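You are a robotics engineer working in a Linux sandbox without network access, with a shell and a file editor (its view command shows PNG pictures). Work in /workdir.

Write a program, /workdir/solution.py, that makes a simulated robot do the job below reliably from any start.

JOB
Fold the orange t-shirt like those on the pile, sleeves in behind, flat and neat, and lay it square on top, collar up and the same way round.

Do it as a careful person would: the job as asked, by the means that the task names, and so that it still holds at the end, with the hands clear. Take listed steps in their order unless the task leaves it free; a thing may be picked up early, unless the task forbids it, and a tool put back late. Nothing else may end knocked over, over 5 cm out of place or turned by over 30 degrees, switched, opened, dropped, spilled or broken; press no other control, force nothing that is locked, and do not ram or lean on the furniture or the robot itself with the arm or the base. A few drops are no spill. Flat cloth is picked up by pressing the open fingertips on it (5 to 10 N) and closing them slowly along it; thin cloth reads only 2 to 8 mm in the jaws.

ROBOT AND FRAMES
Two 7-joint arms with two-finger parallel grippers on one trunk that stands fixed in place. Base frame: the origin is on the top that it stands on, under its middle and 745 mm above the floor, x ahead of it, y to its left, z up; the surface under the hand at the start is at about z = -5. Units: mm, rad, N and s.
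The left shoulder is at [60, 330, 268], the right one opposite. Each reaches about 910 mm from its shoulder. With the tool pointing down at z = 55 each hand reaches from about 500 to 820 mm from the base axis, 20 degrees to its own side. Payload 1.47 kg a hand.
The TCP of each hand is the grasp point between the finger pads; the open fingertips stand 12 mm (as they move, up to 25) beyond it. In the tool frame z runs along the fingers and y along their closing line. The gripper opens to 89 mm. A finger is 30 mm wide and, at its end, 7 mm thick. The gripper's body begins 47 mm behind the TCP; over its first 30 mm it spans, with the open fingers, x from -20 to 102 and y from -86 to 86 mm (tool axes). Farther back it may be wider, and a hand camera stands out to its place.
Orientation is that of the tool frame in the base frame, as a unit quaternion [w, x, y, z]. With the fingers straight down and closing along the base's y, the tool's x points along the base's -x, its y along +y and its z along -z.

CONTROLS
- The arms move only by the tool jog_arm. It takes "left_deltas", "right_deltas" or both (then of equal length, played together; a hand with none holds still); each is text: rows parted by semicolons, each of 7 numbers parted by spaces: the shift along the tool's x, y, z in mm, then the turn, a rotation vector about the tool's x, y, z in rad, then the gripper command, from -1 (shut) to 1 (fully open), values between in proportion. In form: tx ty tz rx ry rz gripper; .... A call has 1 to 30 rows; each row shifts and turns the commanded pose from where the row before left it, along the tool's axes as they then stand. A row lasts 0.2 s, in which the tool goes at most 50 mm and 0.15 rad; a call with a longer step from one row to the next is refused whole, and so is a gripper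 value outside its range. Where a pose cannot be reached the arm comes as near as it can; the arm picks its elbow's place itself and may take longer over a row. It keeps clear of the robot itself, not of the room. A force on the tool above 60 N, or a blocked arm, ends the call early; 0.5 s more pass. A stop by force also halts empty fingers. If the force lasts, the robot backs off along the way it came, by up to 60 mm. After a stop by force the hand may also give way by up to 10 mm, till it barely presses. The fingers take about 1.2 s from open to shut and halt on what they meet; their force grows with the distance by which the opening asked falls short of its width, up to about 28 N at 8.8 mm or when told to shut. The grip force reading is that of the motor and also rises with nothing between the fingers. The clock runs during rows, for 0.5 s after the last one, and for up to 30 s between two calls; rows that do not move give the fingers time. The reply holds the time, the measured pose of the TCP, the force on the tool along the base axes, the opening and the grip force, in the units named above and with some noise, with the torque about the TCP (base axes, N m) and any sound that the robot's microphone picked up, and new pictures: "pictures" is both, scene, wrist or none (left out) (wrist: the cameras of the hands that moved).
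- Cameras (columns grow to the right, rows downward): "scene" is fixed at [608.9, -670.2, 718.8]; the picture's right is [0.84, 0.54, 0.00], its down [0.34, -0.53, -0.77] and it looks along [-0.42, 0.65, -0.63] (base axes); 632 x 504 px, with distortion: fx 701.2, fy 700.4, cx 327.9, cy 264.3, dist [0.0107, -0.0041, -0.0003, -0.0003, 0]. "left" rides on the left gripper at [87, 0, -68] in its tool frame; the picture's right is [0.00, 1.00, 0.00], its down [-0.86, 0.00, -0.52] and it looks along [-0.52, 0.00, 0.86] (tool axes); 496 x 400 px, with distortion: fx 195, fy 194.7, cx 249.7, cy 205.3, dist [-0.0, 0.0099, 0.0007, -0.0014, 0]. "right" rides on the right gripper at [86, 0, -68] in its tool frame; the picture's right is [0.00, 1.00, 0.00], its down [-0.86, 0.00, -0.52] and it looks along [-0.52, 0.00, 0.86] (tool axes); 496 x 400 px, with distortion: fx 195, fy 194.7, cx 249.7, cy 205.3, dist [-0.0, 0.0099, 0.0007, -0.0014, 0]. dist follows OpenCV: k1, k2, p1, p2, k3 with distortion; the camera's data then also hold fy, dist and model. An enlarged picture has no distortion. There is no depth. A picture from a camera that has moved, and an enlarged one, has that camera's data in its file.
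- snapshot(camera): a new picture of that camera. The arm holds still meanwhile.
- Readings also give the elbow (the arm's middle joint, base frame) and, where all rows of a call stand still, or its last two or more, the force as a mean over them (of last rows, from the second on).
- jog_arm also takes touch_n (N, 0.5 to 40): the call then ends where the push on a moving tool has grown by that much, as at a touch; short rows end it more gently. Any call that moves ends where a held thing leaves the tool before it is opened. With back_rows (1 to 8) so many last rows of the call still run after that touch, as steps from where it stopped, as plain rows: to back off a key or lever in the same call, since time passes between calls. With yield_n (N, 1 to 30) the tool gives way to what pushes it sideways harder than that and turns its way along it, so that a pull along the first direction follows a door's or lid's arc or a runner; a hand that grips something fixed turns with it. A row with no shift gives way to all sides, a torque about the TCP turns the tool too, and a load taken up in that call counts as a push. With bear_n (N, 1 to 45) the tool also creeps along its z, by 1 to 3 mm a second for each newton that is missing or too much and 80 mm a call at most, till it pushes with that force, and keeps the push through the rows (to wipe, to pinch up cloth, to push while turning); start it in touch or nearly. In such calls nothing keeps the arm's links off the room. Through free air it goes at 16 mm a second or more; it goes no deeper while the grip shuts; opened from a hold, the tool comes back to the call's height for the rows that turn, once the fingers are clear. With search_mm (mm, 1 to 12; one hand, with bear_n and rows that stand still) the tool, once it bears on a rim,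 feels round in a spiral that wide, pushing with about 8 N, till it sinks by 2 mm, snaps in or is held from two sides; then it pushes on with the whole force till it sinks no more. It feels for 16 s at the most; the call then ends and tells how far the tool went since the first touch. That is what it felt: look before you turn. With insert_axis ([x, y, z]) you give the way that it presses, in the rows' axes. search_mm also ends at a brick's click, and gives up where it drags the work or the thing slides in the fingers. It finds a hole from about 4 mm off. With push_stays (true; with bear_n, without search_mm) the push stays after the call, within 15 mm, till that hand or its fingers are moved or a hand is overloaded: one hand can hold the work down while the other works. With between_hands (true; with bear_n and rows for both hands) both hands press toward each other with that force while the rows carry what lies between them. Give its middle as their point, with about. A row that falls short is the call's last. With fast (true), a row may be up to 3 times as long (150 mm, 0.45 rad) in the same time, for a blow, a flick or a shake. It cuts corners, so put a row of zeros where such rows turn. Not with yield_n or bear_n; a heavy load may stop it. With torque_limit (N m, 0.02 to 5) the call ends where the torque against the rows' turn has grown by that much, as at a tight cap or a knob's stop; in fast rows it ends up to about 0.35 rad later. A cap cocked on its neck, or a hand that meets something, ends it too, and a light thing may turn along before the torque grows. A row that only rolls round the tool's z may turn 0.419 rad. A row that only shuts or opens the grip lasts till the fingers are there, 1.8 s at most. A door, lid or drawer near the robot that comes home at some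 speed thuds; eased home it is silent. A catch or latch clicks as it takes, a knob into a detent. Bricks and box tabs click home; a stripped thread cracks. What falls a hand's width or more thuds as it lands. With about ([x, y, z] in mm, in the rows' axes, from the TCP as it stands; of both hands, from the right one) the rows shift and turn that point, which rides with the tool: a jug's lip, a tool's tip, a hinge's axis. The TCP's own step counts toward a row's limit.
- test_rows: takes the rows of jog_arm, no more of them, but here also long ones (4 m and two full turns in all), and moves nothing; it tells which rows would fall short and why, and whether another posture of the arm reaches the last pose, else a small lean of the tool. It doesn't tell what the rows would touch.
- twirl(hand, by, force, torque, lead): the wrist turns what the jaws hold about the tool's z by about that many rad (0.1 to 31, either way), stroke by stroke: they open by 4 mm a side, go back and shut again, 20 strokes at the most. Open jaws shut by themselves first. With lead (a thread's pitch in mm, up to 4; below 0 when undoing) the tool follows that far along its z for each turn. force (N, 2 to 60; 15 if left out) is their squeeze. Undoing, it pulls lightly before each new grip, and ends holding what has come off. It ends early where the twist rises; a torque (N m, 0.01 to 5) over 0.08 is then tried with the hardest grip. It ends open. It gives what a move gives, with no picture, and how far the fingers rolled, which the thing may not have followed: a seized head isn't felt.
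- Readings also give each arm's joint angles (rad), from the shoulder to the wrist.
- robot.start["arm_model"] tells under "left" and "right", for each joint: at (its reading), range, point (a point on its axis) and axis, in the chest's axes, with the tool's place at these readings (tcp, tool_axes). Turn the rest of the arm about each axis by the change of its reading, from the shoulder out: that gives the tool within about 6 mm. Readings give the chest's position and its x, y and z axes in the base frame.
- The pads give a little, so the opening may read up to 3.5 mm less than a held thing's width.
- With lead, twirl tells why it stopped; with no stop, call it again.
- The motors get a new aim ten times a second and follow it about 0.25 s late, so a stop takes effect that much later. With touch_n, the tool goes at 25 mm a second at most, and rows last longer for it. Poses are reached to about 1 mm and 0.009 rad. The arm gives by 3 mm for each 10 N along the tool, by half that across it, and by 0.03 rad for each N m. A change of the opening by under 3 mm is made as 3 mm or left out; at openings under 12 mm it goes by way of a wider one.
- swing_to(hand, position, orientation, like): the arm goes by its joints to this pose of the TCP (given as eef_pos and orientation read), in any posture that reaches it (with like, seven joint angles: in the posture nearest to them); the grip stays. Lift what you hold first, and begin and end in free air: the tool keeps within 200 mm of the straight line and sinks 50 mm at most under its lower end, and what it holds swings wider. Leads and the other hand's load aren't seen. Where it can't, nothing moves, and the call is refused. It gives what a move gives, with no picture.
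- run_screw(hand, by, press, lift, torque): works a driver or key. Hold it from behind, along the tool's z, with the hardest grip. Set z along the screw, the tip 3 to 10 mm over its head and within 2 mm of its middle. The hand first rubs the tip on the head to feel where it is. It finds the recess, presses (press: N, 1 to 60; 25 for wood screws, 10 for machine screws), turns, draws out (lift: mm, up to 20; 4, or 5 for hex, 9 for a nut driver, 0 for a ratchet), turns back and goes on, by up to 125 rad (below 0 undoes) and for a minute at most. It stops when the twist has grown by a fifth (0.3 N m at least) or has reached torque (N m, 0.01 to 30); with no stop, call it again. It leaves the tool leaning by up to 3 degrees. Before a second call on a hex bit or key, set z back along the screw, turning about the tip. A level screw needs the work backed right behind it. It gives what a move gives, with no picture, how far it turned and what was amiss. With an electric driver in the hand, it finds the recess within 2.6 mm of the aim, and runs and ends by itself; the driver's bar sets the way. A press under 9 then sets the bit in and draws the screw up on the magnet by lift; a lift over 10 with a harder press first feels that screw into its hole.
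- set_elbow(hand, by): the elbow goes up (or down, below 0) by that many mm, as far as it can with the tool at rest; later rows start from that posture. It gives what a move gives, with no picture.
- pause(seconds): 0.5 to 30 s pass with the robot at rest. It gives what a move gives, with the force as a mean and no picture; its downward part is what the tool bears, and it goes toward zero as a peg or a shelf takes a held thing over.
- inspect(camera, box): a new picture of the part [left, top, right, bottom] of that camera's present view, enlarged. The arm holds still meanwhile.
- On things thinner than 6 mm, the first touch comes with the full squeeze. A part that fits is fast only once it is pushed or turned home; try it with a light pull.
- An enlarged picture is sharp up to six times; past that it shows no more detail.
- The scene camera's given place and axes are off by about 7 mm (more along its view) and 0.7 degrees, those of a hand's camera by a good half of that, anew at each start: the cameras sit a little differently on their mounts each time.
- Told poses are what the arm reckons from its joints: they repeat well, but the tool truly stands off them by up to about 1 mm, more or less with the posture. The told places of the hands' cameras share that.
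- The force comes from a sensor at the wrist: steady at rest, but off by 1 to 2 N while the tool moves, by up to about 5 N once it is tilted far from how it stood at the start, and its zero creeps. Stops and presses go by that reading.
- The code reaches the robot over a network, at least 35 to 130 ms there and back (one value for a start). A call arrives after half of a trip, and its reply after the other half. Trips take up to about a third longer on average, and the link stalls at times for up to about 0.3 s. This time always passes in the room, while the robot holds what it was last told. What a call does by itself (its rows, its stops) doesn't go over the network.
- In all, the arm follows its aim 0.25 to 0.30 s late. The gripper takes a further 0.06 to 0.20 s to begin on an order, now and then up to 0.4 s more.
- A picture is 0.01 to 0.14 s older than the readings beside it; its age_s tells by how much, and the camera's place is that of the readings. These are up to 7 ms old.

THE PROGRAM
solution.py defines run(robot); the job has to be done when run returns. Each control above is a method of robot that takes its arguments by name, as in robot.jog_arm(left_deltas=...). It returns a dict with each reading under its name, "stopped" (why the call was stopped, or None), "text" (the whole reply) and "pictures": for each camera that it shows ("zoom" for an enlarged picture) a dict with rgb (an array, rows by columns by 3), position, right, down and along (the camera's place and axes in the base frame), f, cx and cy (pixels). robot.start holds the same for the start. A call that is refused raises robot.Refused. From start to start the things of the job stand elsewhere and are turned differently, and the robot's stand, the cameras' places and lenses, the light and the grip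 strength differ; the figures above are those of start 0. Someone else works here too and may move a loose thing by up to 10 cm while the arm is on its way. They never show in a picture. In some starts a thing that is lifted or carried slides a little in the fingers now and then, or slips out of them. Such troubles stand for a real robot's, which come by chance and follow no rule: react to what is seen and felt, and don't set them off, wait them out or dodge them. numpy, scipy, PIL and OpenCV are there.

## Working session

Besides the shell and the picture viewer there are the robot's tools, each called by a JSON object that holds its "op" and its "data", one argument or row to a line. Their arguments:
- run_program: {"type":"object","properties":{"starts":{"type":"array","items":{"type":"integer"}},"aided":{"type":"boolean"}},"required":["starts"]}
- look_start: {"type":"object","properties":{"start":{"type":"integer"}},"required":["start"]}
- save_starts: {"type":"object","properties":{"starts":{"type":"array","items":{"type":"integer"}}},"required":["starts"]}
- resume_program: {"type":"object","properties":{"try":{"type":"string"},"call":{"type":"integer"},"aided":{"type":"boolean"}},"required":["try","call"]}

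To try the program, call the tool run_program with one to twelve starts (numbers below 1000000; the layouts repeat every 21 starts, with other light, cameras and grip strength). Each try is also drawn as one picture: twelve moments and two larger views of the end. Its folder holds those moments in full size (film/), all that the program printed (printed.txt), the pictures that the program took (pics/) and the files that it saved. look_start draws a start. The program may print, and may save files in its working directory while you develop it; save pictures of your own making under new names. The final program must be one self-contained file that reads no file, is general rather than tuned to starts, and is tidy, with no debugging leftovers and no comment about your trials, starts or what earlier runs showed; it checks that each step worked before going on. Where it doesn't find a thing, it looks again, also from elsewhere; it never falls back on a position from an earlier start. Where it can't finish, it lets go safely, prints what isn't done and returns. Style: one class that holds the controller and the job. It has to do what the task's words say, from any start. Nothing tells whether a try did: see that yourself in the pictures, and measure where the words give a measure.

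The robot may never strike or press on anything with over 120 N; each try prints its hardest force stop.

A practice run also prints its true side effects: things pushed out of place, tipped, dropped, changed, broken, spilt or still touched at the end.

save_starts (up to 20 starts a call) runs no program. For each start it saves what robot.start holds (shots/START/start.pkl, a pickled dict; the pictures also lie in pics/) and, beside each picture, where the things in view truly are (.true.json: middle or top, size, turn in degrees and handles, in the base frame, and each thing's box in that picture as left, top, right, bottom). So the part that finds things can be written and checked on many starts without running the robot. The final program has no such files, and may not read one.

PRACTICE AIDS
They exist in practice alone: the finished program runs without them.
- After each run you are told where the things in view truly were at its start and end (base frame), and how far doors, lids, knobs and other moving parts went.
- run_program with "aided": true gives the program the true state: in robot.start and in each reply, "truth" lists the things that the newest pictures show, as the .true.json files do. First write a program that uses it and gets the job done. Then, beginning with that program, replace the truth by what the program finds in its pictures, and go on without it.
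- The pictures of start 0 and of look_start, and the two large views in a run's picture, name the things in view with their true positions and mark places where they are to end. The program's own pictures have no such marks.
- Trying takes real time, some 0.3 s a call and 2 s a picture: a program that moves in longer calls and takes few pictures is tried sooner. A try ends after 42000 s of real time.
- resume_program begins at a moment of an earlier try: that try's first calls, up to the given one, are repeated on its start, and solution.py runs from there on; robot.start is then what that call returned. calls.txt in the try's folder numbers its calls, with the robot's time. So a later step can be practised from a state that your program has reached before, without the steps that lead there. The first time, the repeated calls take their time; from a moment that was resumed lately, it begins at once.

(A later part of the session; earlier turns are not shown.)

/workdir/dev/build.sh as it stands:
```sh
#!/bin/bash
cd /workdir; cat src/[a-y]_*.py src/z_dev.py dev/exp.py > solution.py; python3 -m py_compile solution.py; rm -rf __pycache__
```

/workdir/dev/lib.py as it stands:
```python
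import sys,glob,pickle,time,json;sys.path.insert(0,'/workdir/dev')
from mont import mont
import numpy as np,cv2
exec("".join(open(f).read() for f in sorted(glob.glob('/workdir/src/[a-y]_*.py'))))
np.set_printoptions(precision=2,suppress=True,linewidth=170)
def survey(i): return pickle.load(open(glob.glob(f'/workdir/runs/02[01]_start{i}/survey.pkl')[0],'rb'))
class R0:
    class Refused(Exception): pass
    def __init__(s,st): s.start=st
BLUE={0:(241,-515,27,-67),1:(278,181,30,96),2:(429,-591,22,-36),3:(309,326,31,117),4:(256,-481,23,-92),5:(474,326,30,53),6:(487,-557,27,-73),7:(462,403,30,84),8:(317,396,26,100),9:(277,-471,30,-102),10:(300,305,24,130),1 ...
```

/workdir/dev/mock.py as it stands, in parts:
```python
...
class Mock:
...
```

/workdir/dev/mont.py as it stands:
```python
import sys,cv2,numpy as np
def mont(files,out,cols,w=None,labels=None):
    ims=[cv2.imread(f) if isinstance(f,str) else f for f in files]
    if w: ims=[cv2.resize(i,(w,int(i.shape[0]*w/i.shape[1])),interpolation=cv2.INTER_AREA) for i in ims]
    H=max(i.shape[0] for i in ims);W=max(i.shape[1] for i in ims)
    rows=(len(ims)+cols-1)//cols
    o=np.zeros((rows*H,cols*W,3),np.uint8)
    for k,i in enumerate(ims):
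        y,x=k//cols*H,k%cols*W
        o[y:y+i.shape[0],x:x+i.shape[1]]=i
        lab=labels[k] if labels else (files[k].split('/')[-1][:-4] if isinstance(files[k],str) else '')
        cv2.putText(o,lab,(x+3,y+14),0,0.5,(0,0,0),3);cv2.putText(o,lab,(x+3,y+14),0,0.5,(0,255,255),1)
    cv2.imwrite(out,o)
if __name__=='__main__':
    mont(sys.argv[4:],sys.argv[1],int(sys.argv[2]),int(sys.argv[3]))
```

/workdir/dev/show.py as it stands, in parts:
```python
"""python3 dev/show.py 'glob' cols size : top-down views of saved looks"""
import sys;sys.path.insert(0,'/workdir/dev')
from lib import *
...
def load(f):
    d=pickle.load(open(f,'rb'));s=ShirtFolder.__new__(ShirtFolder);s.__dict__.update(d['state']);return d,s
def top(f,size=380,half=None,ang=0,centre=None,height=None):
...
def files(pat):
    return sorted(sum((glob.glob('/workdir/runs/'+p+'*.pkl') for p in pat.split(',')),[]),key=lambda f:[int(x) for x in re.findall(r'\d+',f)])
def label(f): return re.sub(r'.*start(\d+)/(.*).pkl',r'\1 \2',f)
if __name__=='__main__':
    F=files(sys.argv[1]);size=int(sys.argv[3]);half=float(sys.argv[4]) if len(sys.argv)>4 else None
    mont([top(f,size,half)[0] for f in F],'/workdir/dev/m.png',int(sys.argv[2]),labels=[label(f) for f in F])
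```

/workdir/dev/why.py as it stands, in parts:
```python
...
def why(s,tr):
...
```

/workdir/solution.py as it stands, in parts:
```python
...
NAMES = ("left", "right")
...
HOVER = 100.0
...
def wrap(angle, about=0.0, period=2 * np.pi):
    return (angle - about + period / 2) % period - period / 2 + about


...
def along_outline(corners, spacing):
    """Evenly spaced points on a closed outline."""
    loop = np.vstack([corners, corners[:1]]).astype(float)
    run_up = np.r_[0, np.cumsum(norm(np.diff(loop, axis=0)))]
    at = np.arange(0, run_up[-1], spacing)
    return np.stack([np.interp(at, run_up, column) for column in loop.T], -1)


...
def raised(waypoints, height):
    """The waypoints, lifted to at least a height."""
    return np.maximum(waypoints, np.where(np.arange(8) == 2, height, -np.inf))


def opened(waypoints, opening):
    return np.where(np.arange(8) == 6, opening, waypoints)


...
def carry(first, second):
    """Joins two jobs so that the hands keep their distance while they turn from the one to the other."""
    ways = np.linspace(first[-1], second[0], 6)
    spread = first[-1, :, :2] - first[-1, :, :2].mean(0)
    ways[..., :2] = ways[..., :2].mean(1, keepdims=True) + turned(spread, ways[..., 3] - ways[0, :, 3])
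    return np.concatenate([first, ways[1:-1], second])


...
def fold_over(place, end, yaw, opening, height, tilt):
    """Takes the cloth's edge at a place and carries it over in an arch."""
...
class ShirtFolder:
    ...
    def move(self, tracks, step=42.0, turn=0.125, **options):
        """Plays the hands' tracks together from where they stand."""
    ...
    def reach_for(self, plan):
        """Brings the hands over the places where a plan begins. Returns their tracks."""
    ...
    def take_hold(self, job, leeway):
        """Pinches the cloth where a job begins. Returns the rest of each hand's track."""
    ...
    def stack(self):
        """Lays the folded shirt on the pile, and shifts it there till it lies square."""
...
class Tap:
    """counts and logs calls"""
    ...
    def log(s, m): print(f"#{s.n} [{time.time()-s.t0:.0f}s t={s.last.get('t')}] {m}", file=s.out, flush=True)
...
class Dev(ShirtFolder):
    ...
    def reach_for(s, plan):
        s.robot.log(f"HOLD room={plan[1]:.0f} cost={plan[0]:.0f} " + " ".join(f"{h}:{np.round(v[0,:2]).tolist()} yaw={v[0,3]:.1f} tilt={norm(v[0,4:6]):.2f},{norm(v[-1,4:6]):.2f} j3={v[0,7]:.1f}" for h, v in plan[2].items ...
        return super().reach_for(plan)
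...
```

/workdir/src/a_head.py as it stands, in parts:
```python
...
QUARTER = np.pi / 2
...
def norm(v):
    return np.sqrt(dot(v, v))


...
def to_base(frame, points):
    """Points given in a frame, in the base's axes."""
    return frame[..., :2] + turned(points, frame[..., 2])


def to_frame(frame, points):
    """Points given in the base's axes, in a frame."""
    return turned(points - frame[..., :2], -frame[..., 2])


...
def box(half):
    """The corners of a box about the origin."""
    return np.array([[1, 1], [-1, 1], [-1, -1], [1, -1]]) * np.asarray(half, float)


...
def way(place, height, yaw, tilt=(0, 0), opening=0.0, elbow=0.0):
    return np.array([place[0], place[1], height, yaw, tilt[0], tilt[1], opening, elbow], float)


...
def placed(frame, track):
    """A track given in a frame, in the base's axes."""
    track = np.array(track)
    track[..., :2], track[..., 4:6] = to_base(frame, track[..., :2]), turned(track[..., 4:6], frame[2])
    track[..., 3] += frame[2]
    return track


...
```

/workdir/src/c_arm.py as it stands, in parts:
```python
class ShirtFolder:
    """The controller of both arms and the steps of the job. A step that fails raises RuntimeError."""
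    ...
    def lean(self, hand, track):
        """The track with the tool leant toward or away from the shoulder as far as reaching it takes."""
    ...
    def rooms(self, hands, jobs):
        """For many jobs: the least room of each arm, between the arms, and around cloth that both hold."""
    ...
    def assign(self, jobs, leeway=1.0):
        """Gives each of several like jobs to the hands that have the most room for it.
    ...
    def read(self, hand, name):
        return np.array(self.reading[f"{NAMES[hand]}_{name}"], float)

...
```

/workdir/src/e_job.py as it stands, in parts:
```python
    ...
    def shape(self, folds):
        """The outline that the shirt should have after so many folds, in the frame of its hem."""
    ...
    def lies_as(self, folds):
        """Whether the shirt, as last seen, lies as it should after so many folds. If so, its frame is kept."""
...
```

{"op": "resume_program", "data": {
  "try": "045_start157",
  "call": 93,
  "aided": true
}}

```text
start 157: the program ran to its end; ended at 339 s after 11 calls; force stops 0; side effects: wh pile was pushed out of place; picture: runs/050_start157/film.png
truly, at the start (base frame, mm): orange t-shirt middle [303.0, -188.0, 18.0], its own corners (two of the hem, then the upper outer ends) [[287.0, -199.0, -6.0], [353.0, -205.0, -6.0], [396.0, -208.0, -2.0], [205.0, -199.0, -7.0]], the middle of its top edge [396.0, -255.0, -6.0], 24% lying open; folded blue t-shirt middle [299.0, 300.0, 23.0], turned 137.0 degrees; folded green t-shirt middle [296.0, 294.0, 2.0], turned 135.0 degrees
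truly, at the end (base frame, mm): orange t-shirt middle [295.0, 295.0, 43.0], its own corners (two of the hem, then the upper outer ends) [[253.0, 237.0, 45.0], [230.0, 267.0, 40.0], [304.0, 235.0, 56.0], [297.0, 201.0, 39.0]], the middle of its top edge [193.0, 250.0, 36.0], 26% lying open
```

{"op": "resume_program", "data": {
  "try": "045_start157",
  "call": 93,
  "aided": true
}}

```text
start 157: the program ran to its end; ended at 340 s after 11 calls; force stops 0; side effects: none; picture: runs/051_start157/film.png
truly, at the start (base frame, mm): orange t-shirt middle [303.0, -188.0, 18.0], its own corners (two of the hem, then the upper outer ends) [[287.0, -199.0, -6.0], [353.0, -205.0, -6.0], [396.0, -208.0, -2.0], [205.0, -199.0, -7.0]], the middle of its top edge [396.0, -255.0, -6.0], 24% lying open; folded blue t-shirt middle [299.0, 300.0, 23.0], turned 137.0 degrees; folded green t-shirt middle [296.0, 294.0, 2.0], turned 135.0 degrees
truly, at the end (base frame, mm): orange t-shirt middle [300.0, 298.0, 48.0], its own corners (two of the hem, then the upper outer ends) [[265.0, 235.0, 43.0], [235.0, 271.0, 39.0], [313.0, 237.0, 60.0], [315.0, 202.0, 46.0]], the middle of its top edge [202.0, 245.0, 36.0], 27% lying open
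```

{"op": "resume_program", "data": {
  "try": "045_start157",
  "call": 93,
  "aided": true
}}

```text
start 157: the program ran to its end; ended at 337 s after 10 calls; force stops 0; side effects: wh pile was pushed out of place; picture: runs/052_start157/film.png
truly, at the start (base frame, mm): orange t-shirt middle [303.0, -188.0, 18.0], its own corners (two of the hem, then the upper outer ends) [[287.0, -199.0, -6.0], [353.0, -205.0, -6.0], [396.0, -208.0, -2.0], [205.0, -199.0, -7.0]], the middle of its top edge [396.0, -255.0, -6.0], 24% lying open; folded blue t-shirt middle [299.0, 300.0, 23.0], turned 137.0 degrees; folded green t-shirt middle [296.0, 294.0, 2.0], turned 135.0 degrees
truly, at the end (base frame, mm): orange t-shirt middle [290.0, 292.0, 37.0], its own corners (two of the hem, then the upper outer ends) [[239.0, 243.0, 21.0], [220.0, 275.0, 19.0], [288.0, 232.0, 36.0], [278.0, 201.0, 26.0]], the middle of its top edge [182.0, 264.0, 7.0], 25% lying open
```

```bash
cd /workdir && cat > dev/fin.py <<'EOF'
"""final views in the pile's measured frame"""
import sys;sys.path.insert(0,'/workdir/dev')
from show import *
def fin(f,size=400):
    d,s=load(f);fr=s.pile
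    im,px,d,s=top(f,size,170,fr[2],fr[:2],55)
    cv2.polylines(im,[px(to_base(fr,box(s.pile_half)))],True,(255,255,255),1)
    for t in d['truth'] or []:
        if t['name'].startswith('orange'):
            cv2.putText(im,f"th {t['top_z']-s.table_z-42:.0f} mid {t['centre'][2]-s.table_z-42:.0f}",(130,size-8),0,.5,(0,0,0),1)
            for p in px(np.array(t['corners'])[:,:2]): cv2.circle(im,tuple(map(int,p)),3,(0,255,255),-1)
    return im
if __name__=='__main__':
    F=files(sys.argv[1]);mont([fin(f) for f in F]+[cv2.resize(cv2.imread(g),(400,320)) for g in sys.argv[2:]],'/workdir/dev/m.png',5,labels=[f.split('/')[-2][:4]+label(f) for f in F]+[g[5:] for g in sys.argv[2:]])
EOF
python3 dev/fin.py '045_start157/10,049_*/*resumed,05[012]_*/*resumed'
```

```text
(no output)
```

View /workdir/dev/m.png

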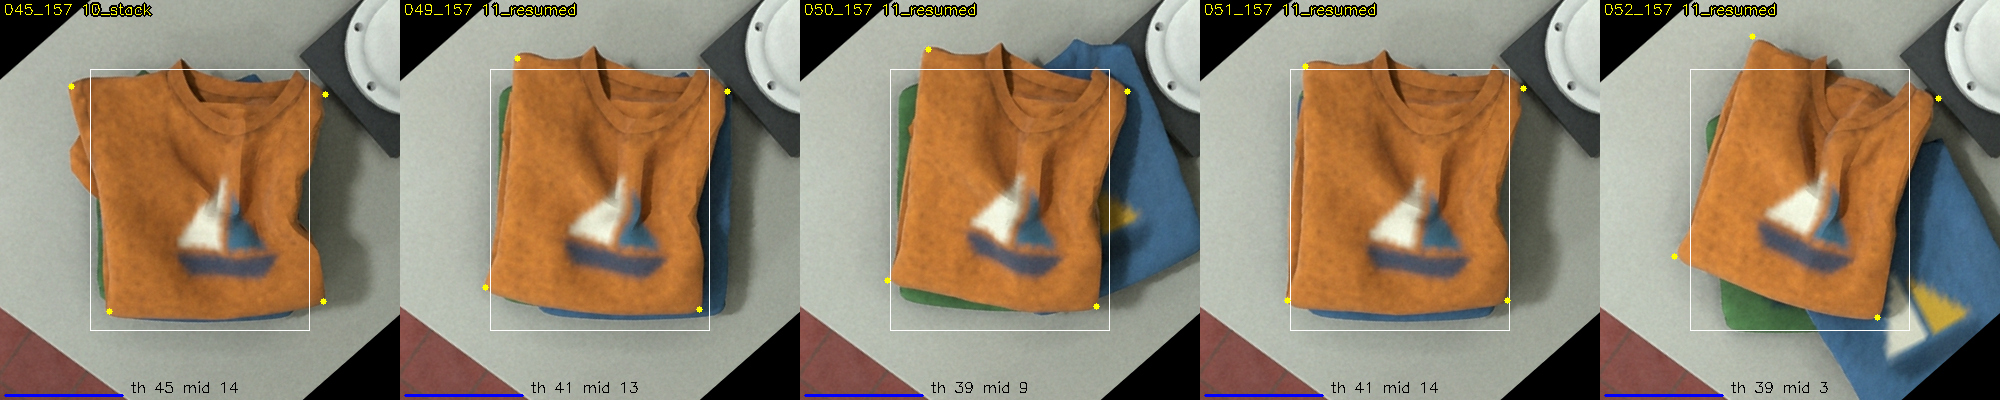

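```bash
cd /workdir && cat > dev/own.py <<'EOF'
import sys;sys.path.insert(0,'/workdir/dev')
from show import *
last=None
for f in files(sys.argv[1]):
    d,s=load(f);t=[t for t in d['truth'] if t['name'].startswith('orange')]
    if not t: continue
    t=t[0];fr=s.frame
    if 'stack' in f or 'resumed' in f: fr=np.r_[to_base(s.pile,(97,0)),s.pile[2]+np.pi]
    print(f[5:-4].ljust(28),' '.join(f'({a:4.0f},{b:4.0f})' for a,b in to_frame(fr,np.array(t['own_corners']+[t['neck']])[:,:2])),f"top {t['top_z']-s.table_z:.0f}")
EOF
python3 dev/own.py '045_start147/*[rdk],045_start15[1367]/*[rdk],045_start165/*[rdk],04[6-9]*/*resumed' | grep -v "spread\|trail\|free\|pile"
```

```text
Traceback (most recent call last):
  File "/workdir/dev/own.py", line 9, in <module>
    print(f[5:-4].ljust(28),' '.join(f'({a:4.0f},{b:4.0f})' for a,b in to_frame(fr,np.array(t['own_corners']+[t['neck']])[:,:2])),f"top {t['top_z']-s.table_z:.0f}")
                                                                       ~~~~~~~~^^^^^^^^^^^^^^^^^^^^^^^^^^^^^^^^^^^^^^^^^^^^^^^^^
  File "<string>", line 100, in to_frame
TypeError: 'NoneType' object is not subscriptable
```

```bash
cd /workdir && sed -i 's/if not t: continue/if not t or s.frame is None: continue/; s/f\[5:-4\]/f[14:-4]/' dev/own.py; python3 dev/own.py '045_start147/*[rdk],045_start15[1367]/*[rdk],045_start165/*[rdk],04[6-9]*/*resumed,05[01]*/*resumed' | grep -v "spread\|trail\|free\|pile"
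```

```text
045_start147/05_turn_over    (   3,-149) (   7, 159) ( 351, 178) ( 355,-185) ( 430, -15) top 27
045_start147/06_fold         (   8,-146) (   4,  11) ( 333, -37) ( 362,-164) ( 427,   6) top 33
045_start147/07_fold         (  12, -12) (   5,   9) ( 337, -31) ( 367,  14) ( 428,  20) top 32
045_start147/08_fold         (  31,   0) (  28,  22) (  78, -44) (  38,   4) (  -9,  12) top 39
045_start147/10_stack        (  21,  -9) (  25,  33) (  74, -46) (  30,   6) (  -7,  16) top 84
045_start151/05_turn_over    (  13,-158) (   0, 141) ( 324, 259) ( 357,-156) ( 430,  20) top 30
045_start151/06_fold         (   4,-162) (   6,  10) ( 329, -72) ( 349,-170) ( 426,  -3) top 34
045_start151/07_fold         (   9,  -7) (   7,  20) ( 332, -70) ( 354,  32) ( 428,   2) top 38
045_start151/08_fold         (  30, -26) (  24,  14) (  64, -62) (  80, -97) ( -23,   1) top 40
045_start151/10_stack        (  27, -30) (  32,  30) (  73, -48) (  89, -98) ( -14,  14) top 91
045_start151/11_stack        (  25, -32) (  32,  29) (  75, -53) (  79,-104) ( -10,   1) top 87
045_start151/12_stack        (  27,  -2) (  41,  57) (  74, -30) (  69, -91) (  -2,  36) top 86
045_start153/05_turn_over    (   0,-157) (   0, 152) ( 357, 143) ( 334,-232) ( 426,  -3) top 34
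045_start153/06_fold         (   2,-151) (  10,  17) ( 360, -12) ( 334,-226) ( 425,   8) top 30
045_start153/07_fold         (  13,  -5) (  15,  27) ( 360, -19) ( 337,  56) ( 426,   1) top 35
045_start153/08_fold         (  37, -10) (  32,  22) (  40, -19) ( 105, -84) ( -19,  -5) top 44
045_start153/10_stack        (  24, -76) (  40,  35) (  52, -35) ( 127, -98) (  -1,   9) top 86
045_start156/05_turn_over    (   1,-150) (   5, 156) ( 370, 144) ( 327,-216) ( 428,  -8) top 24
045_start156/06_fold         (   9,-155) (   6,   7) ( 363, -29) ( 331,-215) ( 429,  -4) top 39
045_start156/07_fold         (  15,  -7) (   9,  30) ( 365,  -5) ( 334,  63) ( 430,  20) top 36
045_start156/08_fold         (  34, -14) (  25,  30) (  54, -24) (  85,-108) ( -18,   7) top 47
045_start156/10_stack        (  32, -13) (  27,  40) (  58, -25) (  95,-104) (  -7,  19) top 82
045_start156/11_stack        (  31, -22) (  28,  31) (  54, -35) (  92,-100) ( -11,   6) top 78
045_start157/05_turn_over    (   8,-147) (  -4, 149) ( 325, 257) ( 328,-203) ( 419,  16) top 27
045_start157/06_fold         (  12,-145) (  11,  24) ( 327, -79) ( 329,-216) ( 430,  -7) top 27
045_start157/07_fold         (  10,  -9) (   9,  26) ( 330, -42) ( 343,  26) ( 428,  27) top 36
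045_start157/08_fold         (  33, -10) (  33,  23) (  72, -50) (  44, -66) ( -15,  22) top 45
045_start157/10_stack        (  19, -48) (  32,  39) (  64, -44) (  51,-106) (  -5,  37) top 87
045_start157/11_stack        (  19, -53) (  31,  31) (  66, -49) (  53,-110) (  -9,  23) top 82
045_start157/12_stack        (  25, -41) (  36,  48) (  68, -34) (  55,-100) (   2,  42) top 87
045_start165/05_turn_over    (   3,-153) (   4, 148) ( 324, 240) ( 351,-208) ( 429,  16) top 30
045_start165/06_fold         (  -4,-155) (  17,  16) ( 333, -56) ( 341,-222) ( 429,  -5) top 23
045_start165/07_fold         (   1,  -2) (  17,  32) ( 334, -45) ( 336,  72) ( 430,   5) top 33
045_start165/08_fold         (  17, -10) (  33,  29) (  73, -57) ( 116, -62) (  -8, -18) top 42
045_start165/10_stack        (   2,  -5) (  35,  41) (  63, -48) ( 102, -61) (  -8, -10) top 79
046_start157/11_resumed      (  19, -13) (  28,  31) (  48, -55) (  21, -68) ( -13,  41) top 88
047_start157/11_resumed      (  21, -19) (  28,  24) (  54, -57) (  26, -73) ( -16,  36) top 82
048_start157/11_resumed      (  22, -26) (  29,  24) (  53, -58) (  30, -79) (  -7,  36) top 80
049_start157/11_resumed      (  20, -11) (  27,  28) (  54, -47) (  27, -69) ( -12,  43) top 83
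050_start157/11_resumed      (  17,  -6) (  24,  31) (  50, -46) (  20, -63) ( -13,  47) top 81
051_start157/11_resumed      (  24, -17) (  31,  30) (  57, -51) (  33, -76) ( -11,  37) top 83
```

```bash
cd /workdir && cat dev/plan.py dev/why.py; cat > dev/two.py <<'EOF'
import sys,os;os.environ['OMP_NUM_THREADS']=os.environ['OPENBLAS_NUM_THREADS']='1';sys.path.insert(0,'/workdir/dev')
from lib import *
ROOMS=pickle.load(open('/workdir/runs/rooms.pkl','rb'))
exec(open('/workdir/dev/why.py').read())
def mk(i):
    s=ShirtFolder(R0(pickle.load(open(f'/workdir/shots/{i}/start.pkl','rb'))))
    for k in('edges','walls','table_z'): setattr(s,k,ROOMS[i][k])
    s.pile=np.r_[BLUE[i][:2],np.radians(BLUE[i][3]+90)];s.pile_half=np.array([110.,90]);return s
if __name__=='__main__':
  for i in range(20):
    s=mk(i);out=[]
    for yaw in (QUARTER,0):
        job=np.array([[way((x,y),z+42,yaw,(t,-.18*np.sign(y)),o) for y in (68,-68)] for x,z,t,o in((-100,240,0,0),(-100,190,0,0),(30,70,-.2,0),(75,8,-.3,0),(95,10,-.3,40),(95,70,-.3,40))])
        c,r,t=s.assign([placed(s.pile,job)],3)[0]
        out.append(f"{c:5.0f} {r:4.0f} tilts {[round(float(norm(s.lean(h,v)[:,4:6]).max()),1) for h,v in sorted(t.items())]} {why(s,t)[:50]:50}")
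    print(i,*out)
EOF
python3 dev/two.py
```

```text
import sys,os;os.environ['OMP_NUM_THREADS']=os.environ['OPENBLAS_NUM_THREADS']='1';sys.path.insert(0,'/workdir/dev')
from lib import *
SRC="".join(open(f).read() for f in sorted(glob.glob('/workdir/src/[a-y]_*.py')))
for ab in os.environ.get('SUB','').split('||'):
    if ab: a,b=ab.split('=>');assert a in SRC,a;SRC=SRC.replace(a,b)
exec(SRC)
exec(open('/workdir/dev/why.py').read())
ROOMS=pickle.load(open('/workdir/runs/rooms.pkl','rb'))
def room(i):
    s=ShirtFolder(R0(pickle.load(open(f'/workdir/shots/{i%21}/start.pkl','rb'))));s.random=np.random.default_rng(i);i%=21
    for k in('edges','walls','heap'): setattr(s,k,ROOMS[i][k])
    s.pile=np.r_[BLUE[i][:2],np.radians(BLUE[i][3]+90)];s.pile_half=np.array([110,90.]);return s
def canvas(s):
    im=np.full((280,400,3),255,np.uint8)
    def px(p): p=np.asarray(p);return np.c_[(800-p[:,1])/4,(880-p[:,0])/4].astype(np.int32)
    P=mesh(880-4*np.arange(280.),800-4*np.arange(400.));im[s.clearance(P)<0]=190
    im[(s.walls[:,2]-P@s.walls[:,:2].T).min(-1)<0]=(90,140,90)
    def draw(p,c,closed=True): cv2.polylines(im,[px(p)],closed,c,1,cv2.LINE_AA)
    draw(to_base(s.pile,[(0,0),(110,0)]),(255,0,0))
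    return im,draw
def one(i):
    s=room(i);t0=time.time()
    c,F=s.folding_site(lay_by_hem);t1=time.time();im,draw=canvas(s)
    P=[s.assign([lay_by_hem(F)])[0]]+[s.assign([placed(F,j)],l)[0] for j,l in (s.next_fold(k,s.shape(k)) for k in range(3))]+s.tows([F],s.shape(3),30)
    draw(to_base(F,SHIRT),(0,120,255));(h,t),=P[-1][2].items();draw(t,(0,160,0),False)
    for w in t[14:26]: draw(w[:2]+80*unit(w[4:6])+np.outer((110,-110),toward(w[3])),(100,200,100))
    print(i,F.round(1),f'cost {c:.0f} cpu {t1-t0:.0f} clear {s.clearance(to_base(F,along_outline(SHIRT,10))).min():.0f}',*[f'{p[1]:.0f}/{p[0]:.0f}' for p in P],*[f'\n     {k} '+why(s,p[2]) for k,p in enumerate(P) if p[1]<5],flush=True)
    return im
if __name__=='__main__':
  import multiprocessing as mp
  L=list(map(int,sys.argv[1:])) or range(20)
  mont(mp.Pool(2).map(one,L,1),'/workdir/dev/m.png',5,labels=list(map(str,L)))
import textwrap
_src=open('/workdir/src/c_arm.py').read()
_b=textwrap.dedent(_src[_src.index("    def body("):_src.index("    def sweep(")])
_b=_b[:_b.index("    return centres,")].replace("def body","def body_terms")+"    return centres,[g-RADII for g in gaps],200*(to_limits-.05)\n"
exec(_b)
def why(s,tr):
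    hands=np.array(list(tr));job=np.stack(list(tr.values()),1);got={}
    def body(h,j,o): got['t']=body_terms(s,h,j,o);got['q']=j;return got['t'][0],np.full(j.shape[:-1],999.)
    s.body=body;_,lean=s.sweep(hands,job);del s.body
    c,gaps,lim=got['t'];T=len(c);o=[]
    for n,g in zip(['table','own','other','foot','bracket','mast']+['wall']*len(s.walls)+['lim','lean'],gaps+[lim,lean[...,None]]):
        for i,h in enumerate(hands):
            t,b=np.unravel_index(g[:,i].argmin(),g[:,i].shape);o.append((g[:,i].min(),f"{'LR'[h]}:{n}{b}@{t}/{T}"))
    if len(hands)==2:
        g=norm(c[:,0,:,None]-c[:,1,None])-RADII[:,None]-RADII;k=np.unravel_index(g.argmin(),g.shape);o.append((g.min(),f"arms{k[1]}-{k[2]}@{k[0]}/{T}"))
        o.append((s.to_stands(np.linspace(job[:,0,:2],job[:,1,:2],7)).min()+25,'cloth'))
    return " ".join(f"{n}={v:.0f}" for v,n in sorted(o)[:4] if v<20)
0    18   11 tilts [0.7, 0.5] L:other8@2/12=11                                      19   10 tilts [0.7, 0.3] L:other5@2/12=10                                  
1    19   21 tilts [0.5, 0.3]                                                       14   24 tilts [0.4, 0.3]                                                   
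2    22    5 tilts [1.0, 0.4] L:lean0@3/12=5                                        25    5 tilts [1.1, 0.2] L:lean0@3/12=5                                    
3     8   16 tilts [0.3, 0.4] L:lim3@10/12=16 L:lean0@9/12=18 L:own6@11/12=20        4   18 tilts [0.3, 0.4] L:lim3@10/12=18 L:own8@11/12=18                   
4     6   18 tilts [0.8, 0.3] L:other2@2/12=18                                      11   25 tilts [0.9, 0.4]                                                   
5     3   28 tilts [0.3, 0.5]                                                        0   30 tilts [0.3, 0.4]                                                   
6    16    5 tilts [1.2, 0.3] L:lean0@8/12=5                                        16    5 tilts [1.2, 0.3] L:lean0@8/12=5 L:lim3@10/12=20                    
7     2   20 tilts [0.3, 0.6]                                                        0   30 tilts [0.3, 0.6]                                                   
8    17   19 tilts [0.5, 0.5] arms6-6@4/12=19                                       15   26 tilts [0.3, 0.7]                                                   
9     2   22 tilts [0.6, 0.3]                                                        2   22 tilts [0.6, 0.2]                                                   
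10    15   14 tilts [0.4, 0.6] L:lim3@11/12=14 L:wall18@11/12=19                      9   15 tilts [0.4, 0.4] L:lim3@8/12=15 L:own3@11/12=17                    
11    16   15 tilts [0.2, 1.1] R:lean0@0/12=15                                       13   16 tilts [0.4, 1.1] R:lean0@0/12=16                                   
12    17   21 tilts [0.4, 0.2]                                                       12   22 tilts [0.3, 0.2]                                                   
13     6   24 tilts [0.2, 0.7]                                                        7   20 tilts [0.5, 0.7] L:wall18@11/12=20 L:lim3@9/12=20                  
14     3   24 tilts [0.3, 0.4]                                                        2   24 tilts [0.5, 0.4]                                                   
15     2   38 tilts [0.3, 0.4]                                                        2   21 tilts [0.3, 0.3]                                                   
16   235  -26 tilts [0.9, 0.6] L:other5@3/12=-26 L:lim3@10/12=-4 L:lean0@8/12=5 a   174  -15 tilts [0.6, 0.8] L:other8@5/12=-15 L:lean0@0/12=5 L:lim3@5/12=5    
17     1   50 tilts [0.4, 0.3]                                                        0   49 tilts [0.4, 0.3]                                                   
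18    25   12 tilts [0.3, 0.7] L:other6@3/12=12                                      18   23 tilts [0.3, 0.7]                                                   
19    12   25 tilts [0.3, 0.3]                                                        9   21 tilts [0.3, 0.3]                                                   
```

```bash
cd /workdir && cp dev/exp.py dev/exp052.py && cat > dev/exp.py <<'EOF'
RESUME = {156: "045_start156/07", 157: "045_start157/07", 153: "045_start153/07", 151: "045_start151/07", 165: "045_start165/07"}
ROUNDS = 1
RUN = int(os.getcwd().split("/")[-1][:3]) if "runs" in os.getcwd() else int(os.environ.get("RUN", 0))
P = dict(tilt=.35, widest=56, end=400, lay=.4, splay=.1, inset=19, top=205)
PLAN = {}
P.update(PLAN.get(RUN, {}))
def scoop(edge, out, tilt, widest):
    track = []; deep = (widest - 20) * np.cos(tilt) - 11
    for share in np.linspace(0, 1, 9):
        o = widest + (20 - widest) * share
        short = 55 - np.sqrt(55 ** 2 - (o / 2 - 8.6) ** 2)
        inward = -10 + (10 + deep) * share + o / 2 * np.cos(tilt) + short * np.sin(tilt)
        height = max((o / 2 + 6) * np.sin(tilt), 9 - o / 2 * np.sin(tilt)) - short * np.cos(tilt)
        track.append(way(edge - (inward * out, 0), height, QUARTER, (-tilt * out, 0), o))
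    return np.array([raised(track[0], HOVER)] + track + [opened(track[-1], 0)])
def fold_up(outline):
    waist, tracks = outline[np.abs(outline[:, 0] - 40) < 20, 1], []
    for across, splay in ((waist.max() - 24, -P["splay"]), (waist.min() + 24, P["splay"])):
        spot = np.array([outline[np.abs(outline[:, 1] - across) < 3, 0].min() + 12, across])
        tracks.append(fold_over(spot, np.array([P["end"], across]), QUARTER, 44, 28, 0.4) + way((0, 0), 0, 0, (0, splay)))
    return np.stack(tracks, 1)
class Exp(Dev):
    def vary(s, n): pass
    def flip_job(s):
        o = to_frame(s.frame, s.shirt); chest = o[np.abs(o[:, 0] - 370) < 20, 1]; ys = (chest.max() - P["inset"], chest.min() + P["inset"])
        fold = o[np.abs(o[:, 1]) < 60, 0].min(); collar = o[:, 0].max(); up, down = [], []; half = (ys[0] - ys[1]) / 2
        edges = [o[np.abs(o[:, 1] - y) < 3, 0].max() for y in ys]
        for y, e, side in zip(ys, edges, (1, -1)):
            g = scoop(np.array([e, y]), 1, P["tilt"], P["widest"]); L = g[-1, 0] - fold; sp = way((0, 0), 0, 0, (0, -P["splay"] * side))
            up.append(np.vstack([g, [way((g[-1, 0] - r * r / 260, y), r + 8, QUARTER, (-P["tilt"] * (1 - r / 220), 0)) for r in (30, 80, 130, 180, 220)], way((fold, y), 280, QUARTER)]) + sp)
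            x = g[-1, 0] - (fold + collar) / 2; x0 = x - L
            un = scoop(np.array([e - (fold + collar) / 2 + 5, -side * half]), 1, P["lay"], 50)[::-1]
            down.append(np.vstack([way((x0 + 12, -side * half), 238, QUARTER), way((x0 + 12, -side * half), L + 2, QUARTER),
                                   [way((x + 7 - L * r ** 2 * .95, -side * half), 8 + L * r, QUARTER, (-P["lay"] * (1 - r), 0)) for r in (.8, .6, .4, .2)], un]) - sp + way((0, 0), s.pile_height + 2, 0))
        down = placed(s.pile, np.stack(down, 1)); down[..., 3] = s.frame[2] + QUARTER + wrap(s.pile[2] + np.pi - s.frame[2])
        s.robot.log(f"fold {fold:.0f} collar {collar:.0f} edges {edges} ys {ys}")
        return carry(placed(s.frame, np.stack(up, 1)), down)
    def resumed(s, n):
        s.move(s.take_hold(placed(s.frame, fold_up(to_frame(s.frame, s.shirt))), .6), step=35)
        s.see_shirt(to_base(s.frame, box((115, 95)) + (325, 0)), 14)
        s.flip()
    def flip(s):
        tracks = s.reach_for(s.assign([s.flip_job()], .5)[0])
        s.move({h: t[1:11] for h, t in tracks.items()})
        s.move({h: t[11:18] for h, t in tracks.items()}, step=32, pictures="both")
        s.move({h: t[18:] for h, t in tracks.items()}, step=32)
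        s.see_shirt(to_base(s.pile, box(s.pile_half + 10)), s.pile_height + 8)
EOF
dev/build.sh; cat > dev/res.py <<'EOF'
"""python3 dev/res.py RUN start : a resumed experiment on the mock"""
import sys,os;os.environ['RUN']=sys.argv[1];sys.path.insert(0,'/workdir/dev')
from lib import *
import mock
exec(open('/workdir/solution.py').read())
n=int(sys.argv[2]);d=pickle.load(open(glob.glob(f"/workdir/runs/{RESUME[n]}*.pkl")[0],"rb"))
os.makedirs('/tmp/mock/r',exist_ok=True);os.chdir('/tmp/mock/r')
class M(Exp):
    def see_shirt(s,places,h=4): s.shirt=along_outline(places,2)
    def see_pile(s): pass
s=M.__new__(M);s.__dict__.update(d['state']);print('call',d['n'])
m=mock.Mock(n);m.st.update({k:v for k,v in s.reading.items() if k!='pictures'});m.q={h:np.array(s.reading[h+'_joint angles']) for h in NAMES};s.robot=Tap(m)
try: s.resumed(n)
finally: print(open('log.txt').read())
EOF
python3 dev/res.py 53 156 | cut -c1-220
```

```text
call 78
#0 [0s t=0.0] HOLD room=6 cost=21 1:[484.0, -180.0] yaw=0.8 tilt=0.07,0.35 j3=0.0 0:[612.0, -49.0] yaw=0.9 tilt=0.06,0.40 j3=0.1
#1 [0s t=258.0]   move<settle<approach<reach_for<reach_for  348 68 493 o=44.0016 F=-1 0 1 q=0.6 -0.3 0.1 1.6 0.1 1.7 -0.3 | 224 -191 583 o=24.4 F=0 0 -0 q=0.7 -0.4 0.0 1.3 -0.0 2.2 -1.6
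#2 [1s t=260.0]   swing<swing<approach<reach_for<reach_for  348 68 493 o=44.0016 F=-1 0 1 q=0.6 -0.3 0.1 1.6 0.1 1.7 -0.3 | 483 -182 123 o=24.4 F=0 0 -0 q=0.3 0.0 0.0 2.3 0.1 0.7 -0.5
#3 [1s t=262.0]   swing<swing<approach<reach_for<reach_for  613 -47 123 o=44.0016 F=-1 0 1 q=0.5 0.8 0.1 1.2 -0.0 1.2 1.4 | 483 -182 123 o=24.4 F=0 0 -0 q=0.3 0.0 0.0 2.3 0.1 0.7 -0.5
#4 [1s t=262.7]   move<settle<approach<reach_for<reach_for  613 -47 123 o=44.0016 F=-1 0 1 q=0.5 0.8 0.1 1.2 -0.0 1.2 1.4 | 483 -182 123 o=44.0016 F=0 0 -0 q=0.3 0.0 0.0 2.3 0.1 0.7 -0.5
#5 [1s t=264.0]   move<take_hold<resumed<<module>  613 -47 26 o=44.0016 F=-1 0 1 q=0.5 0.9 0.1 1.2 -0.0 1.0 1.4 | 483 -182 26 o=44.0016 F=0 0 -0 q=0.3 0.3 0.0 2.4 0.1 0.4 -0.5
#6 [1s t=265.5]   move<take_hold<resumed<<module>  613 -47 26 o=4.5 F=-1 0 1 q=0.5 0.9 0.1 1.2 -0.0 1.0 1.4 | 483 -182 26 o=4.5 F=0 0 -0 q=0.3 0.3 0.0 2.4 0.1 0.4 -0.5
#7 [1s t=270.8]   move<resumed<<module>  342 239 149 o=23.99885 F=-1 0 1 q=0.2 -0.7 -0.1 3.0 0.4 0.6 0.7 | 207 110 150 o=23.99885 F=0 0 -0 q=0.9 0.2 0.6 2.0 -0.5 1.1 0.9
#7 [1s t=270.8] fold 210 collar 440 edges [np.float64(440.0), np.float64(440.0)] ys (np.float64(76.00000000000003), np.float64(-76.00000000000006))
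#7 [2s t=270.8] HOLD room=8 cost=35 1:[183.0, 107.0] yaw=0.7 tilt=0.32,0.46 j3=0.0 0:[293.0, 211.0] yaw=0.8 tilt=0.41,0.45 j3=0.1
#8 [2s t=272.8]   swing<swing<approach<reach_for<reach_for  347 231 443 o=23.99885 F=-1 0 1 q=0.5 -0.5 -0.1 1.9 -0.0 1.8 1.2 | 207 110 150 o=23.99885 F=0 0 -0 q=0.9 0.2 0.6 2.0 -0.5 1.1 0.9
#9 [2s t=274.8]   swing<swing<approach<reach_for<reach_for  347 231 443 o=23.99885 F=-1 0 1 q=0.5 -0.5 -0.1 1.9 -0.0 1.8 1.2 | 176 111 122 o=23.99885 F=0 0 -0 q=1.4 0.2 0.0 2.2 -0.4 1.0 1.0
#10 [2s t=276.8]   swing<swing<approach<reach_for<reach_for  292 220 122 o=23.99885 F=-1 0 1 q=0.1 -0.8 0.1 3.0 0.6 0.8 0.6 | 176 111 122 o=23.99885 F=0 0 -0 q=1.4 0.2 0.0 2.2 -0.4 1.0 1.0
#11 [2s t=277.5]   move<settle<approach<reach_for<reach_for  292 220 122 o=55.998799999999996 F=-1 0 1 q=0.1 -0.8 0.1 3.0 0.6 0.8 0.6 | 176 111 122 o=55.998799999999996 F=0 0 -0 q=1.4 0.2 0.0 2.2 -0.4 1.0 1.0
#12 [2s t=280.4]   move<flip<resumed<<module>  302 209 27 o=4.5 F=-1 0 1 q=0.4 -0.2 0.0 3.0 1.1 0.3 0.2 | 186 100 27 o=4.5 F=0 0 -0 q=1.4 0.4 -0.0 2.2 -0.5 0.7 1.1
#13 [2s t=284.7]   move<flip<resumed<<module>  393 -24 303 o=4.5 F=-1 0 1 q=0.2 0.0 0.5 1.8 0.2 1.3 1.6 | 293 -148 303 o=4.5 F=0 0 -0 q=1.1 -0.8 -0.3 2.5 -0.2 1.3 0.1
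#14 [2s t=291.2]   move<flip<resumed<<module>  387 -402 67 o=4.5 F=-1 0 1 q=0.7 1.3 0.7 0.9 -0.2 0.6 2.3 | 361 -571 70 o=4.5 F=0 0 -0 q=1.4 -1.8 -1.3 2.0 -1.3 2.2 -1.0
#15 [2s t=294.1]   move<flip<resumed<<module>  398 -403 160 o=50.0002 F=-1 0 1 q=0.7 1.1 0.7 0.9 -0.2 0.7 2.4 | 372 -573 164 o=50.0002 F=0 0 -0 q=1.5 -1.6 -1.2 1.8 -1.2 2.3 -0.9
```

{"op": "resume_program", "data": {
  "try": "045_start156",
  "call": 78,
  "aided": true
}}

```text
start 156: the program ran to its end; ended at 285 s after 13 calls; force stops 0; side effects: wh tee is still touched; picture: runs/053_start156/film.png
truly, at the start (base frame, mm): orange t-shirt middle [240.0, -14.0, 24.0], its own corners (two of the hem, then the upper outer ends) [[258.0, -7.0, 0.0], [195.0, 14.0, 0.0], [154.0, 26.0, 4.0], [339.0, -25.0, 0.0]], the middle of its top edge [164.0, 72.0, 0.0], 24% lying open; folded blue t-shirt middle [277.0, -471.0, 30.0], turned -102.0 degrees; folded green t-shirt middle [287.0, -474.0, 9.0], turned -105.0 degrees
truly, at the end (base frame, mm): orange t-shirt middle [368.0, 1.0, 7.0], its own corners (two of the hem, then the upper outer ends) [[534.0, -137.0, 11.0], [500.0, -165.0, 18.0], [287.0, 110.0, 10.0], [260.0, 42.0, 21.0]], the middle of its top edge [222.0, 142.0, 0.0], 52% lying open; folded green t-shirt middle [287.0, -474.0, 9.0], turned -105.0 degrees; folded blue t-shirt middle [277.0, -471.0, 30.0], turned -102.0 degrees
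failed: RuntimeError('the fingers did not catch the cloth')
```

```bash
cd /workdir; cut -c1-230 runs/053*/log.txt; ls runs/053*/pics; cat > dev/pics.py <<'EOF'
import sys;sys.path.insert(0,'/workdir/dev')
from lib import *
S=int(sys.argv[2]);F=sum((sorted(glob.glob('/workdir/runs/'+g)) for g in sys.argv[3:]),[])
def rd(f):
    im=pickle.load(open(f,'rb'))['pic']['rgb'][...,::-1] if f.endswith('pkl') else cv2.imread(f)
    k=S/max(im.shape);im=cv2.resize(im,None,fx=k,fy=k,interpolation=cv2.INTER_AREA);o=np.zeros((S,S,3),np.uint8);o[:im.shape[0],:im.shape[1]]=im;return o
mont([rd(f) for f in F],'/workdir/dev/m.png',int(sys.argv[1]),labels=[f[14:-4].replace('_start','/') for f in F])
EOF
python3 dev/pics.py 3 560 '053*/pics/*.png'
```

```text
#78 [0s t=257.4] HOLD room=6 cost=21 1:[484.0, -180.0] yaw=0.8 tilt=0.07,0.35 j3=0.0 0:[612.0, -49.0] yaw=0.9 tilt=0.06,0.40 j3=0.1
#79 [2s t=259.4]   move<settle<approach<reach_for<reach_for  348 68 493 o=43.9 F=-1 0 1 q=0.6 -0.3 0.1 1.6 0.1 1.7 -0.3 | 224 -191 583 o=24.4 F=0 -0 -0 q=0.7 -0.4 0.0 1.3 -0.0 2.2 -1.6
#80 [4s t=262.2]   swing<swing<approach<reach_for<reach_for  348 68 493 o=43.9 F=-1 0 1 q=0.6 -0.3 0.1 1.6 0.1 1.7 -0.3 | 483 -182 123 o=24.4 F=0 0 0 q=0.4 0.0 -0.1 2.3 0.1 0.7 -0.5
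#81 [6s t=265.0]   swing<swing<approach<reach_for<reach_for  613 -48 123 o=43.9 F=-1 0 0 q=0.5 0.8 0.1 1.2 -0.0 1.2 1.4 | 484 -181 123 o=24.4 F=0 0 0 q=0.4 0.0 -0.1 2.3 0.1 0.7 -0.5
#82 [7s t=266.2]   move<settle<approach<reach_for<reach_for  613 -48 123 o=43.9 F=-1 0 0 q=0.5 0.8 0.1 1.2 -0.0 1.2 1.4 | 483 -181 123 o=44.6 F=0 0 -0 q=0.4 0.0 -0.1 2.3 0.1 0.7 -0.5
#83 [13s t=267.8]   move<take_hold<resumed<run<<module>  612 -48 26 o=43.9 F=-1 0 0 q=0.5 0.9 0.1 1.2 -0.0 1.0 1.4 | 483 -182 27 o=44.6 F=0 -0 2 q=0.3 0.3 0.0 2.4 0.1 0.4 -0.5
#84 [40s t=270.6]   move<take_hold<resumed<run<<module>  613 -47 24 o=0.0 F=-3 3 7 q=0.5 0.9 0.1 1.2 -0.0 1.0 1.4 | 483 -180 28 o=3.6 F=-1 1 7 q=0.3 0.3 0.0 2.4 0.1 0.4 -0.5
#85 [65s t=272.8]   move<take_hold<resumed<run<<module>  613 -47 25 o=25.7 F=-0 -1 2 q=0.5 0.9 0.1 1.2 -0.0 1.0 1.4 | 483 -180 28 o=3.6 F=-1 2 8 q=0.3 0.3 0.0 2.4 0.1 0.4 -0.5
#86 [75s t=273.8]   move<take_hold<resumed<run<<module>  612 -48 23 o=55.4 F=-1 1 0 q=0.5 0.9 0.1 1.2 -0.0 1.0 1.4 | 483 -180 28 o=3.6 F=-1 2 8 q=0.3 0.3 0.0 2.4 0.1 0.4 -0.5
#87 [101s t=276.2]   move<take_hold<resumed<run<<module>  613 -48 24 o=0.0 F=-4 3 7 q=0.5 0.9 0.1 1.2 -0.0 1.0 1.4 | 483 -181 28 o=3.6 F=-1 2 8 q=0.3 0.3 0.0 2.4 0.1 0.4 -0.5
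#88 [123s t=278.0]   move<take_hold<resumed<run<<module>  614 -48 25 o=25.7 F=-0 -0 3 q=0.5 0.9 0.1 1.2 -0.0 1.0 1.4 | 483 -180 28 o=3.6 F=-1 2 8 q=0.3 0.3 0.0 2.4 0.1 0.4 -0.5
#89 [143s t=279.8]   move<take_hold<resumed<run<<module>  613 -48 23 o=70.0 F=-1 0 0 q=0.5 0.9 0.1 1.2 -0.0 1.0 1.4 | 483 -180 28 o=3.6 F=-1 2 7 q=0.3 0.3 0.0 2.4 0.1 0.4 -0.5
#90 [177s t=282.6]   move<take_hold<resumed<run<<module>  613 -47 24 o=0.0 F=-3 3 7 q=0.5 0.9 0.1 1.2 -0.0 1.0 1.4 | 483 -180 28 o=3.6 F=-1 1 7 q=0.3 0.3 0.0 2.4 0.1 0.4 -0.5
#91 [207s t=284.8]   move<take_hold<resumed<run<<module>  613 -48 25 o=25.7 F=-0 -0 2 q=0.5 0.9 0.1 1.2 -0.0 1.0 1.4 | 483 -180 28 o=3.6 F=-1 1 7 q=0.3 0.3 0.0 2.4 0.1 0.4 -0.5
#91 [207s t=284.8] FAILED Traceback (most recent call last):
  File "solution.py", line 1316, in run
    s.resumed(n)
    ~~~~~~~~~^^^
  File "solution.py", line 1357, in resumed
    s.move(s.take_hold(placed(s.frame, fold_up(to_frame(s.frame, s.shirt))), .6), step=35)
           ~~~~~~~~~~~^^^^^^^^^^^^^^^^^^^^^^^^^^^^^^^^^^^^^^^^^^^^^^^^^^^^^^^^^^
  File "solution.py", line 1056, in take_hold
    raise RuntimeError("the fingers did not catch the cloth")
RuntimeError: the fingers did not catch the cloth

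102_zoom.json
102_zoom.png
```

View /workdir/dev/m.png

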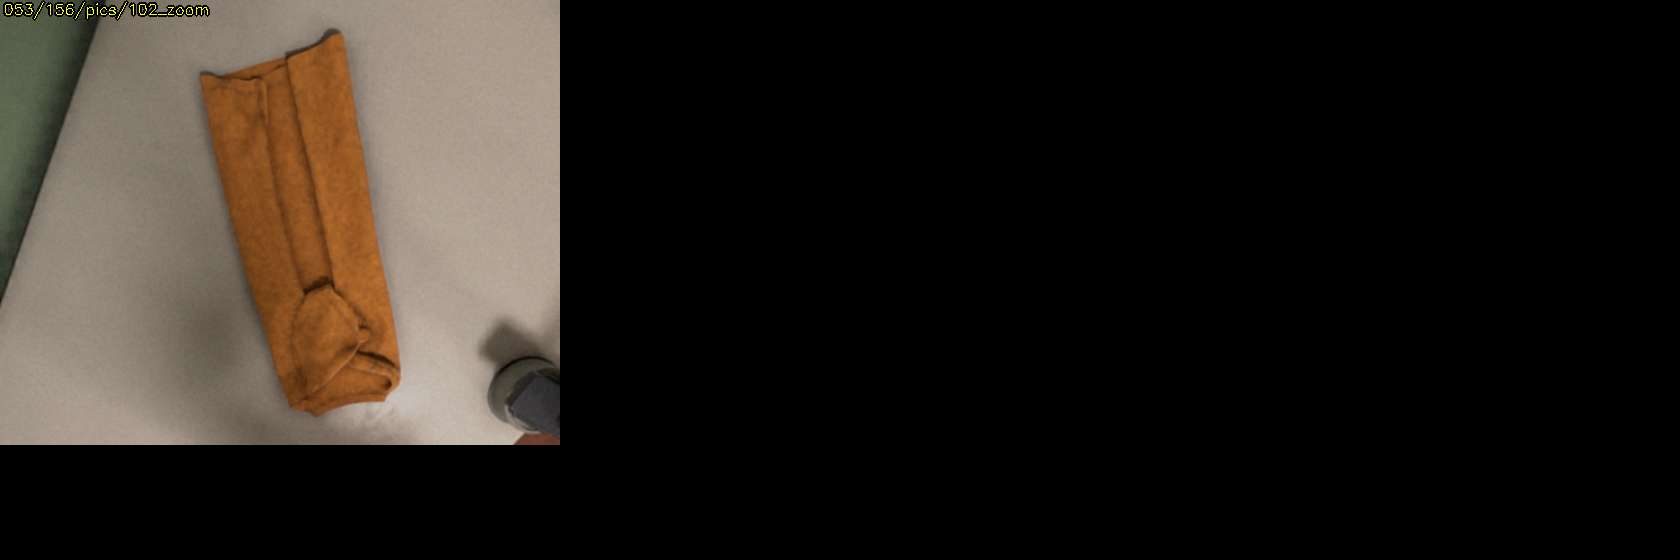

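```bash
cd /workdir && python3 - <<'EOF'
import re
s=open('dev/exp.py').read()
s=s.replace("    def resumed(s, n):\n","    def resumed(s, n):\n        s.see_shirt(to_base(s.frame, s.shape(2)), 8); s.lies_as(2)\n")
open('dev/exp.py','w').write(s)
EOF
dev/build.sh; python3 dev/res.py 54 156 | grep -v "<" | cut -c1-200
```

```text
call 78
#0 [0s t=0.0] LIES 2 True miss=1 sur=0 up=False [ 528.47 -147.56    2.33]
#0 [0s t=0.0] HOLD room=0 cost=54 1:[474.0, -183.0] yaw=0.9 tilt=0.13,0.47 j3=0.2 0:[566.0, -96.0] yaw=-2.2 tilt=0.15,0.39 j3=1.3
#9 [1s t=274.8] fold 210 collar 440 edges [np.float64(440.0), np.float64(440.0)] ys (np.float64(76.00000000000006), np.float64(-76.00000000000003))
#9 [2s t=274.8] HOLD room=8 cost=35 1:[183.0, 107.0] yaw=0.7 tilt=0.32,0.46 j3=0.0 0:[293.0, 211.0] yaw=0.8 tilt=0.41,0.45 j3=0.1
Traceback (most recent call last):
  File "/workdir/dev/res.py", line 13, in <module>
    try: s.resumed(n)
         ~~~~~~~~~^^^
  File "<string>", line 1360, in resumed
  File "<string>", line 1362, in flip
  File "<string>", line 1282, in reach_for
  File "<string>", line 1039, in reach_for
  File "<string>", line 701, in approach
RuntimeError: there is no free way for the arms
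```

{"op": "resume_program", "data": {
  "try": "045_start156",
  "call": 78,
  "aided": true
}}

```text
start 156: the program ran to its end; ended at 323 s after 27 calls; force stops 0; side effects: none; picture: runs/054_start156/film.png
truly, at the start (base frame, mm): orange t-shirt middle [240.0, -14.0, 24.0], its own corners (two of the hem, then the upper outer ends) [[258.0, -7.0, 0.0], [195.0, 14.0, 0.0], [154.0, 26.0, 4.0], [339.0, -25.0, 0.0]], the middle of its top edge [164.0, 72.0, 0.0], 24% lying open; folded blue t-shirt middle [277.0, -471.0, 30.0], turned -102.0 degrees; folded green t-shirt middle [287.0, -474.0, 9.0], turned -105.0 degrees
truly, at the end (base frame, mm): orange t-shirt middle [285.0, -467.0, 58.0], its own corners (two of the hem, then the upper outer ends) [[326.0, -472.0, 72.0], [329.0, -518.0, 85.0], [313.0, -454.0, 68.0], [274.0, -511.0, 57.0]], the middle of its top edge [334.0, -478.0, 68.0], 21% lying open; folded blue t-shirt middle [286.0, -462.0, 30.0], turned -109.0 degrees; folded green t-shirt middle [296.0, -463.0, 9.0], turned -111.0 degrees
```

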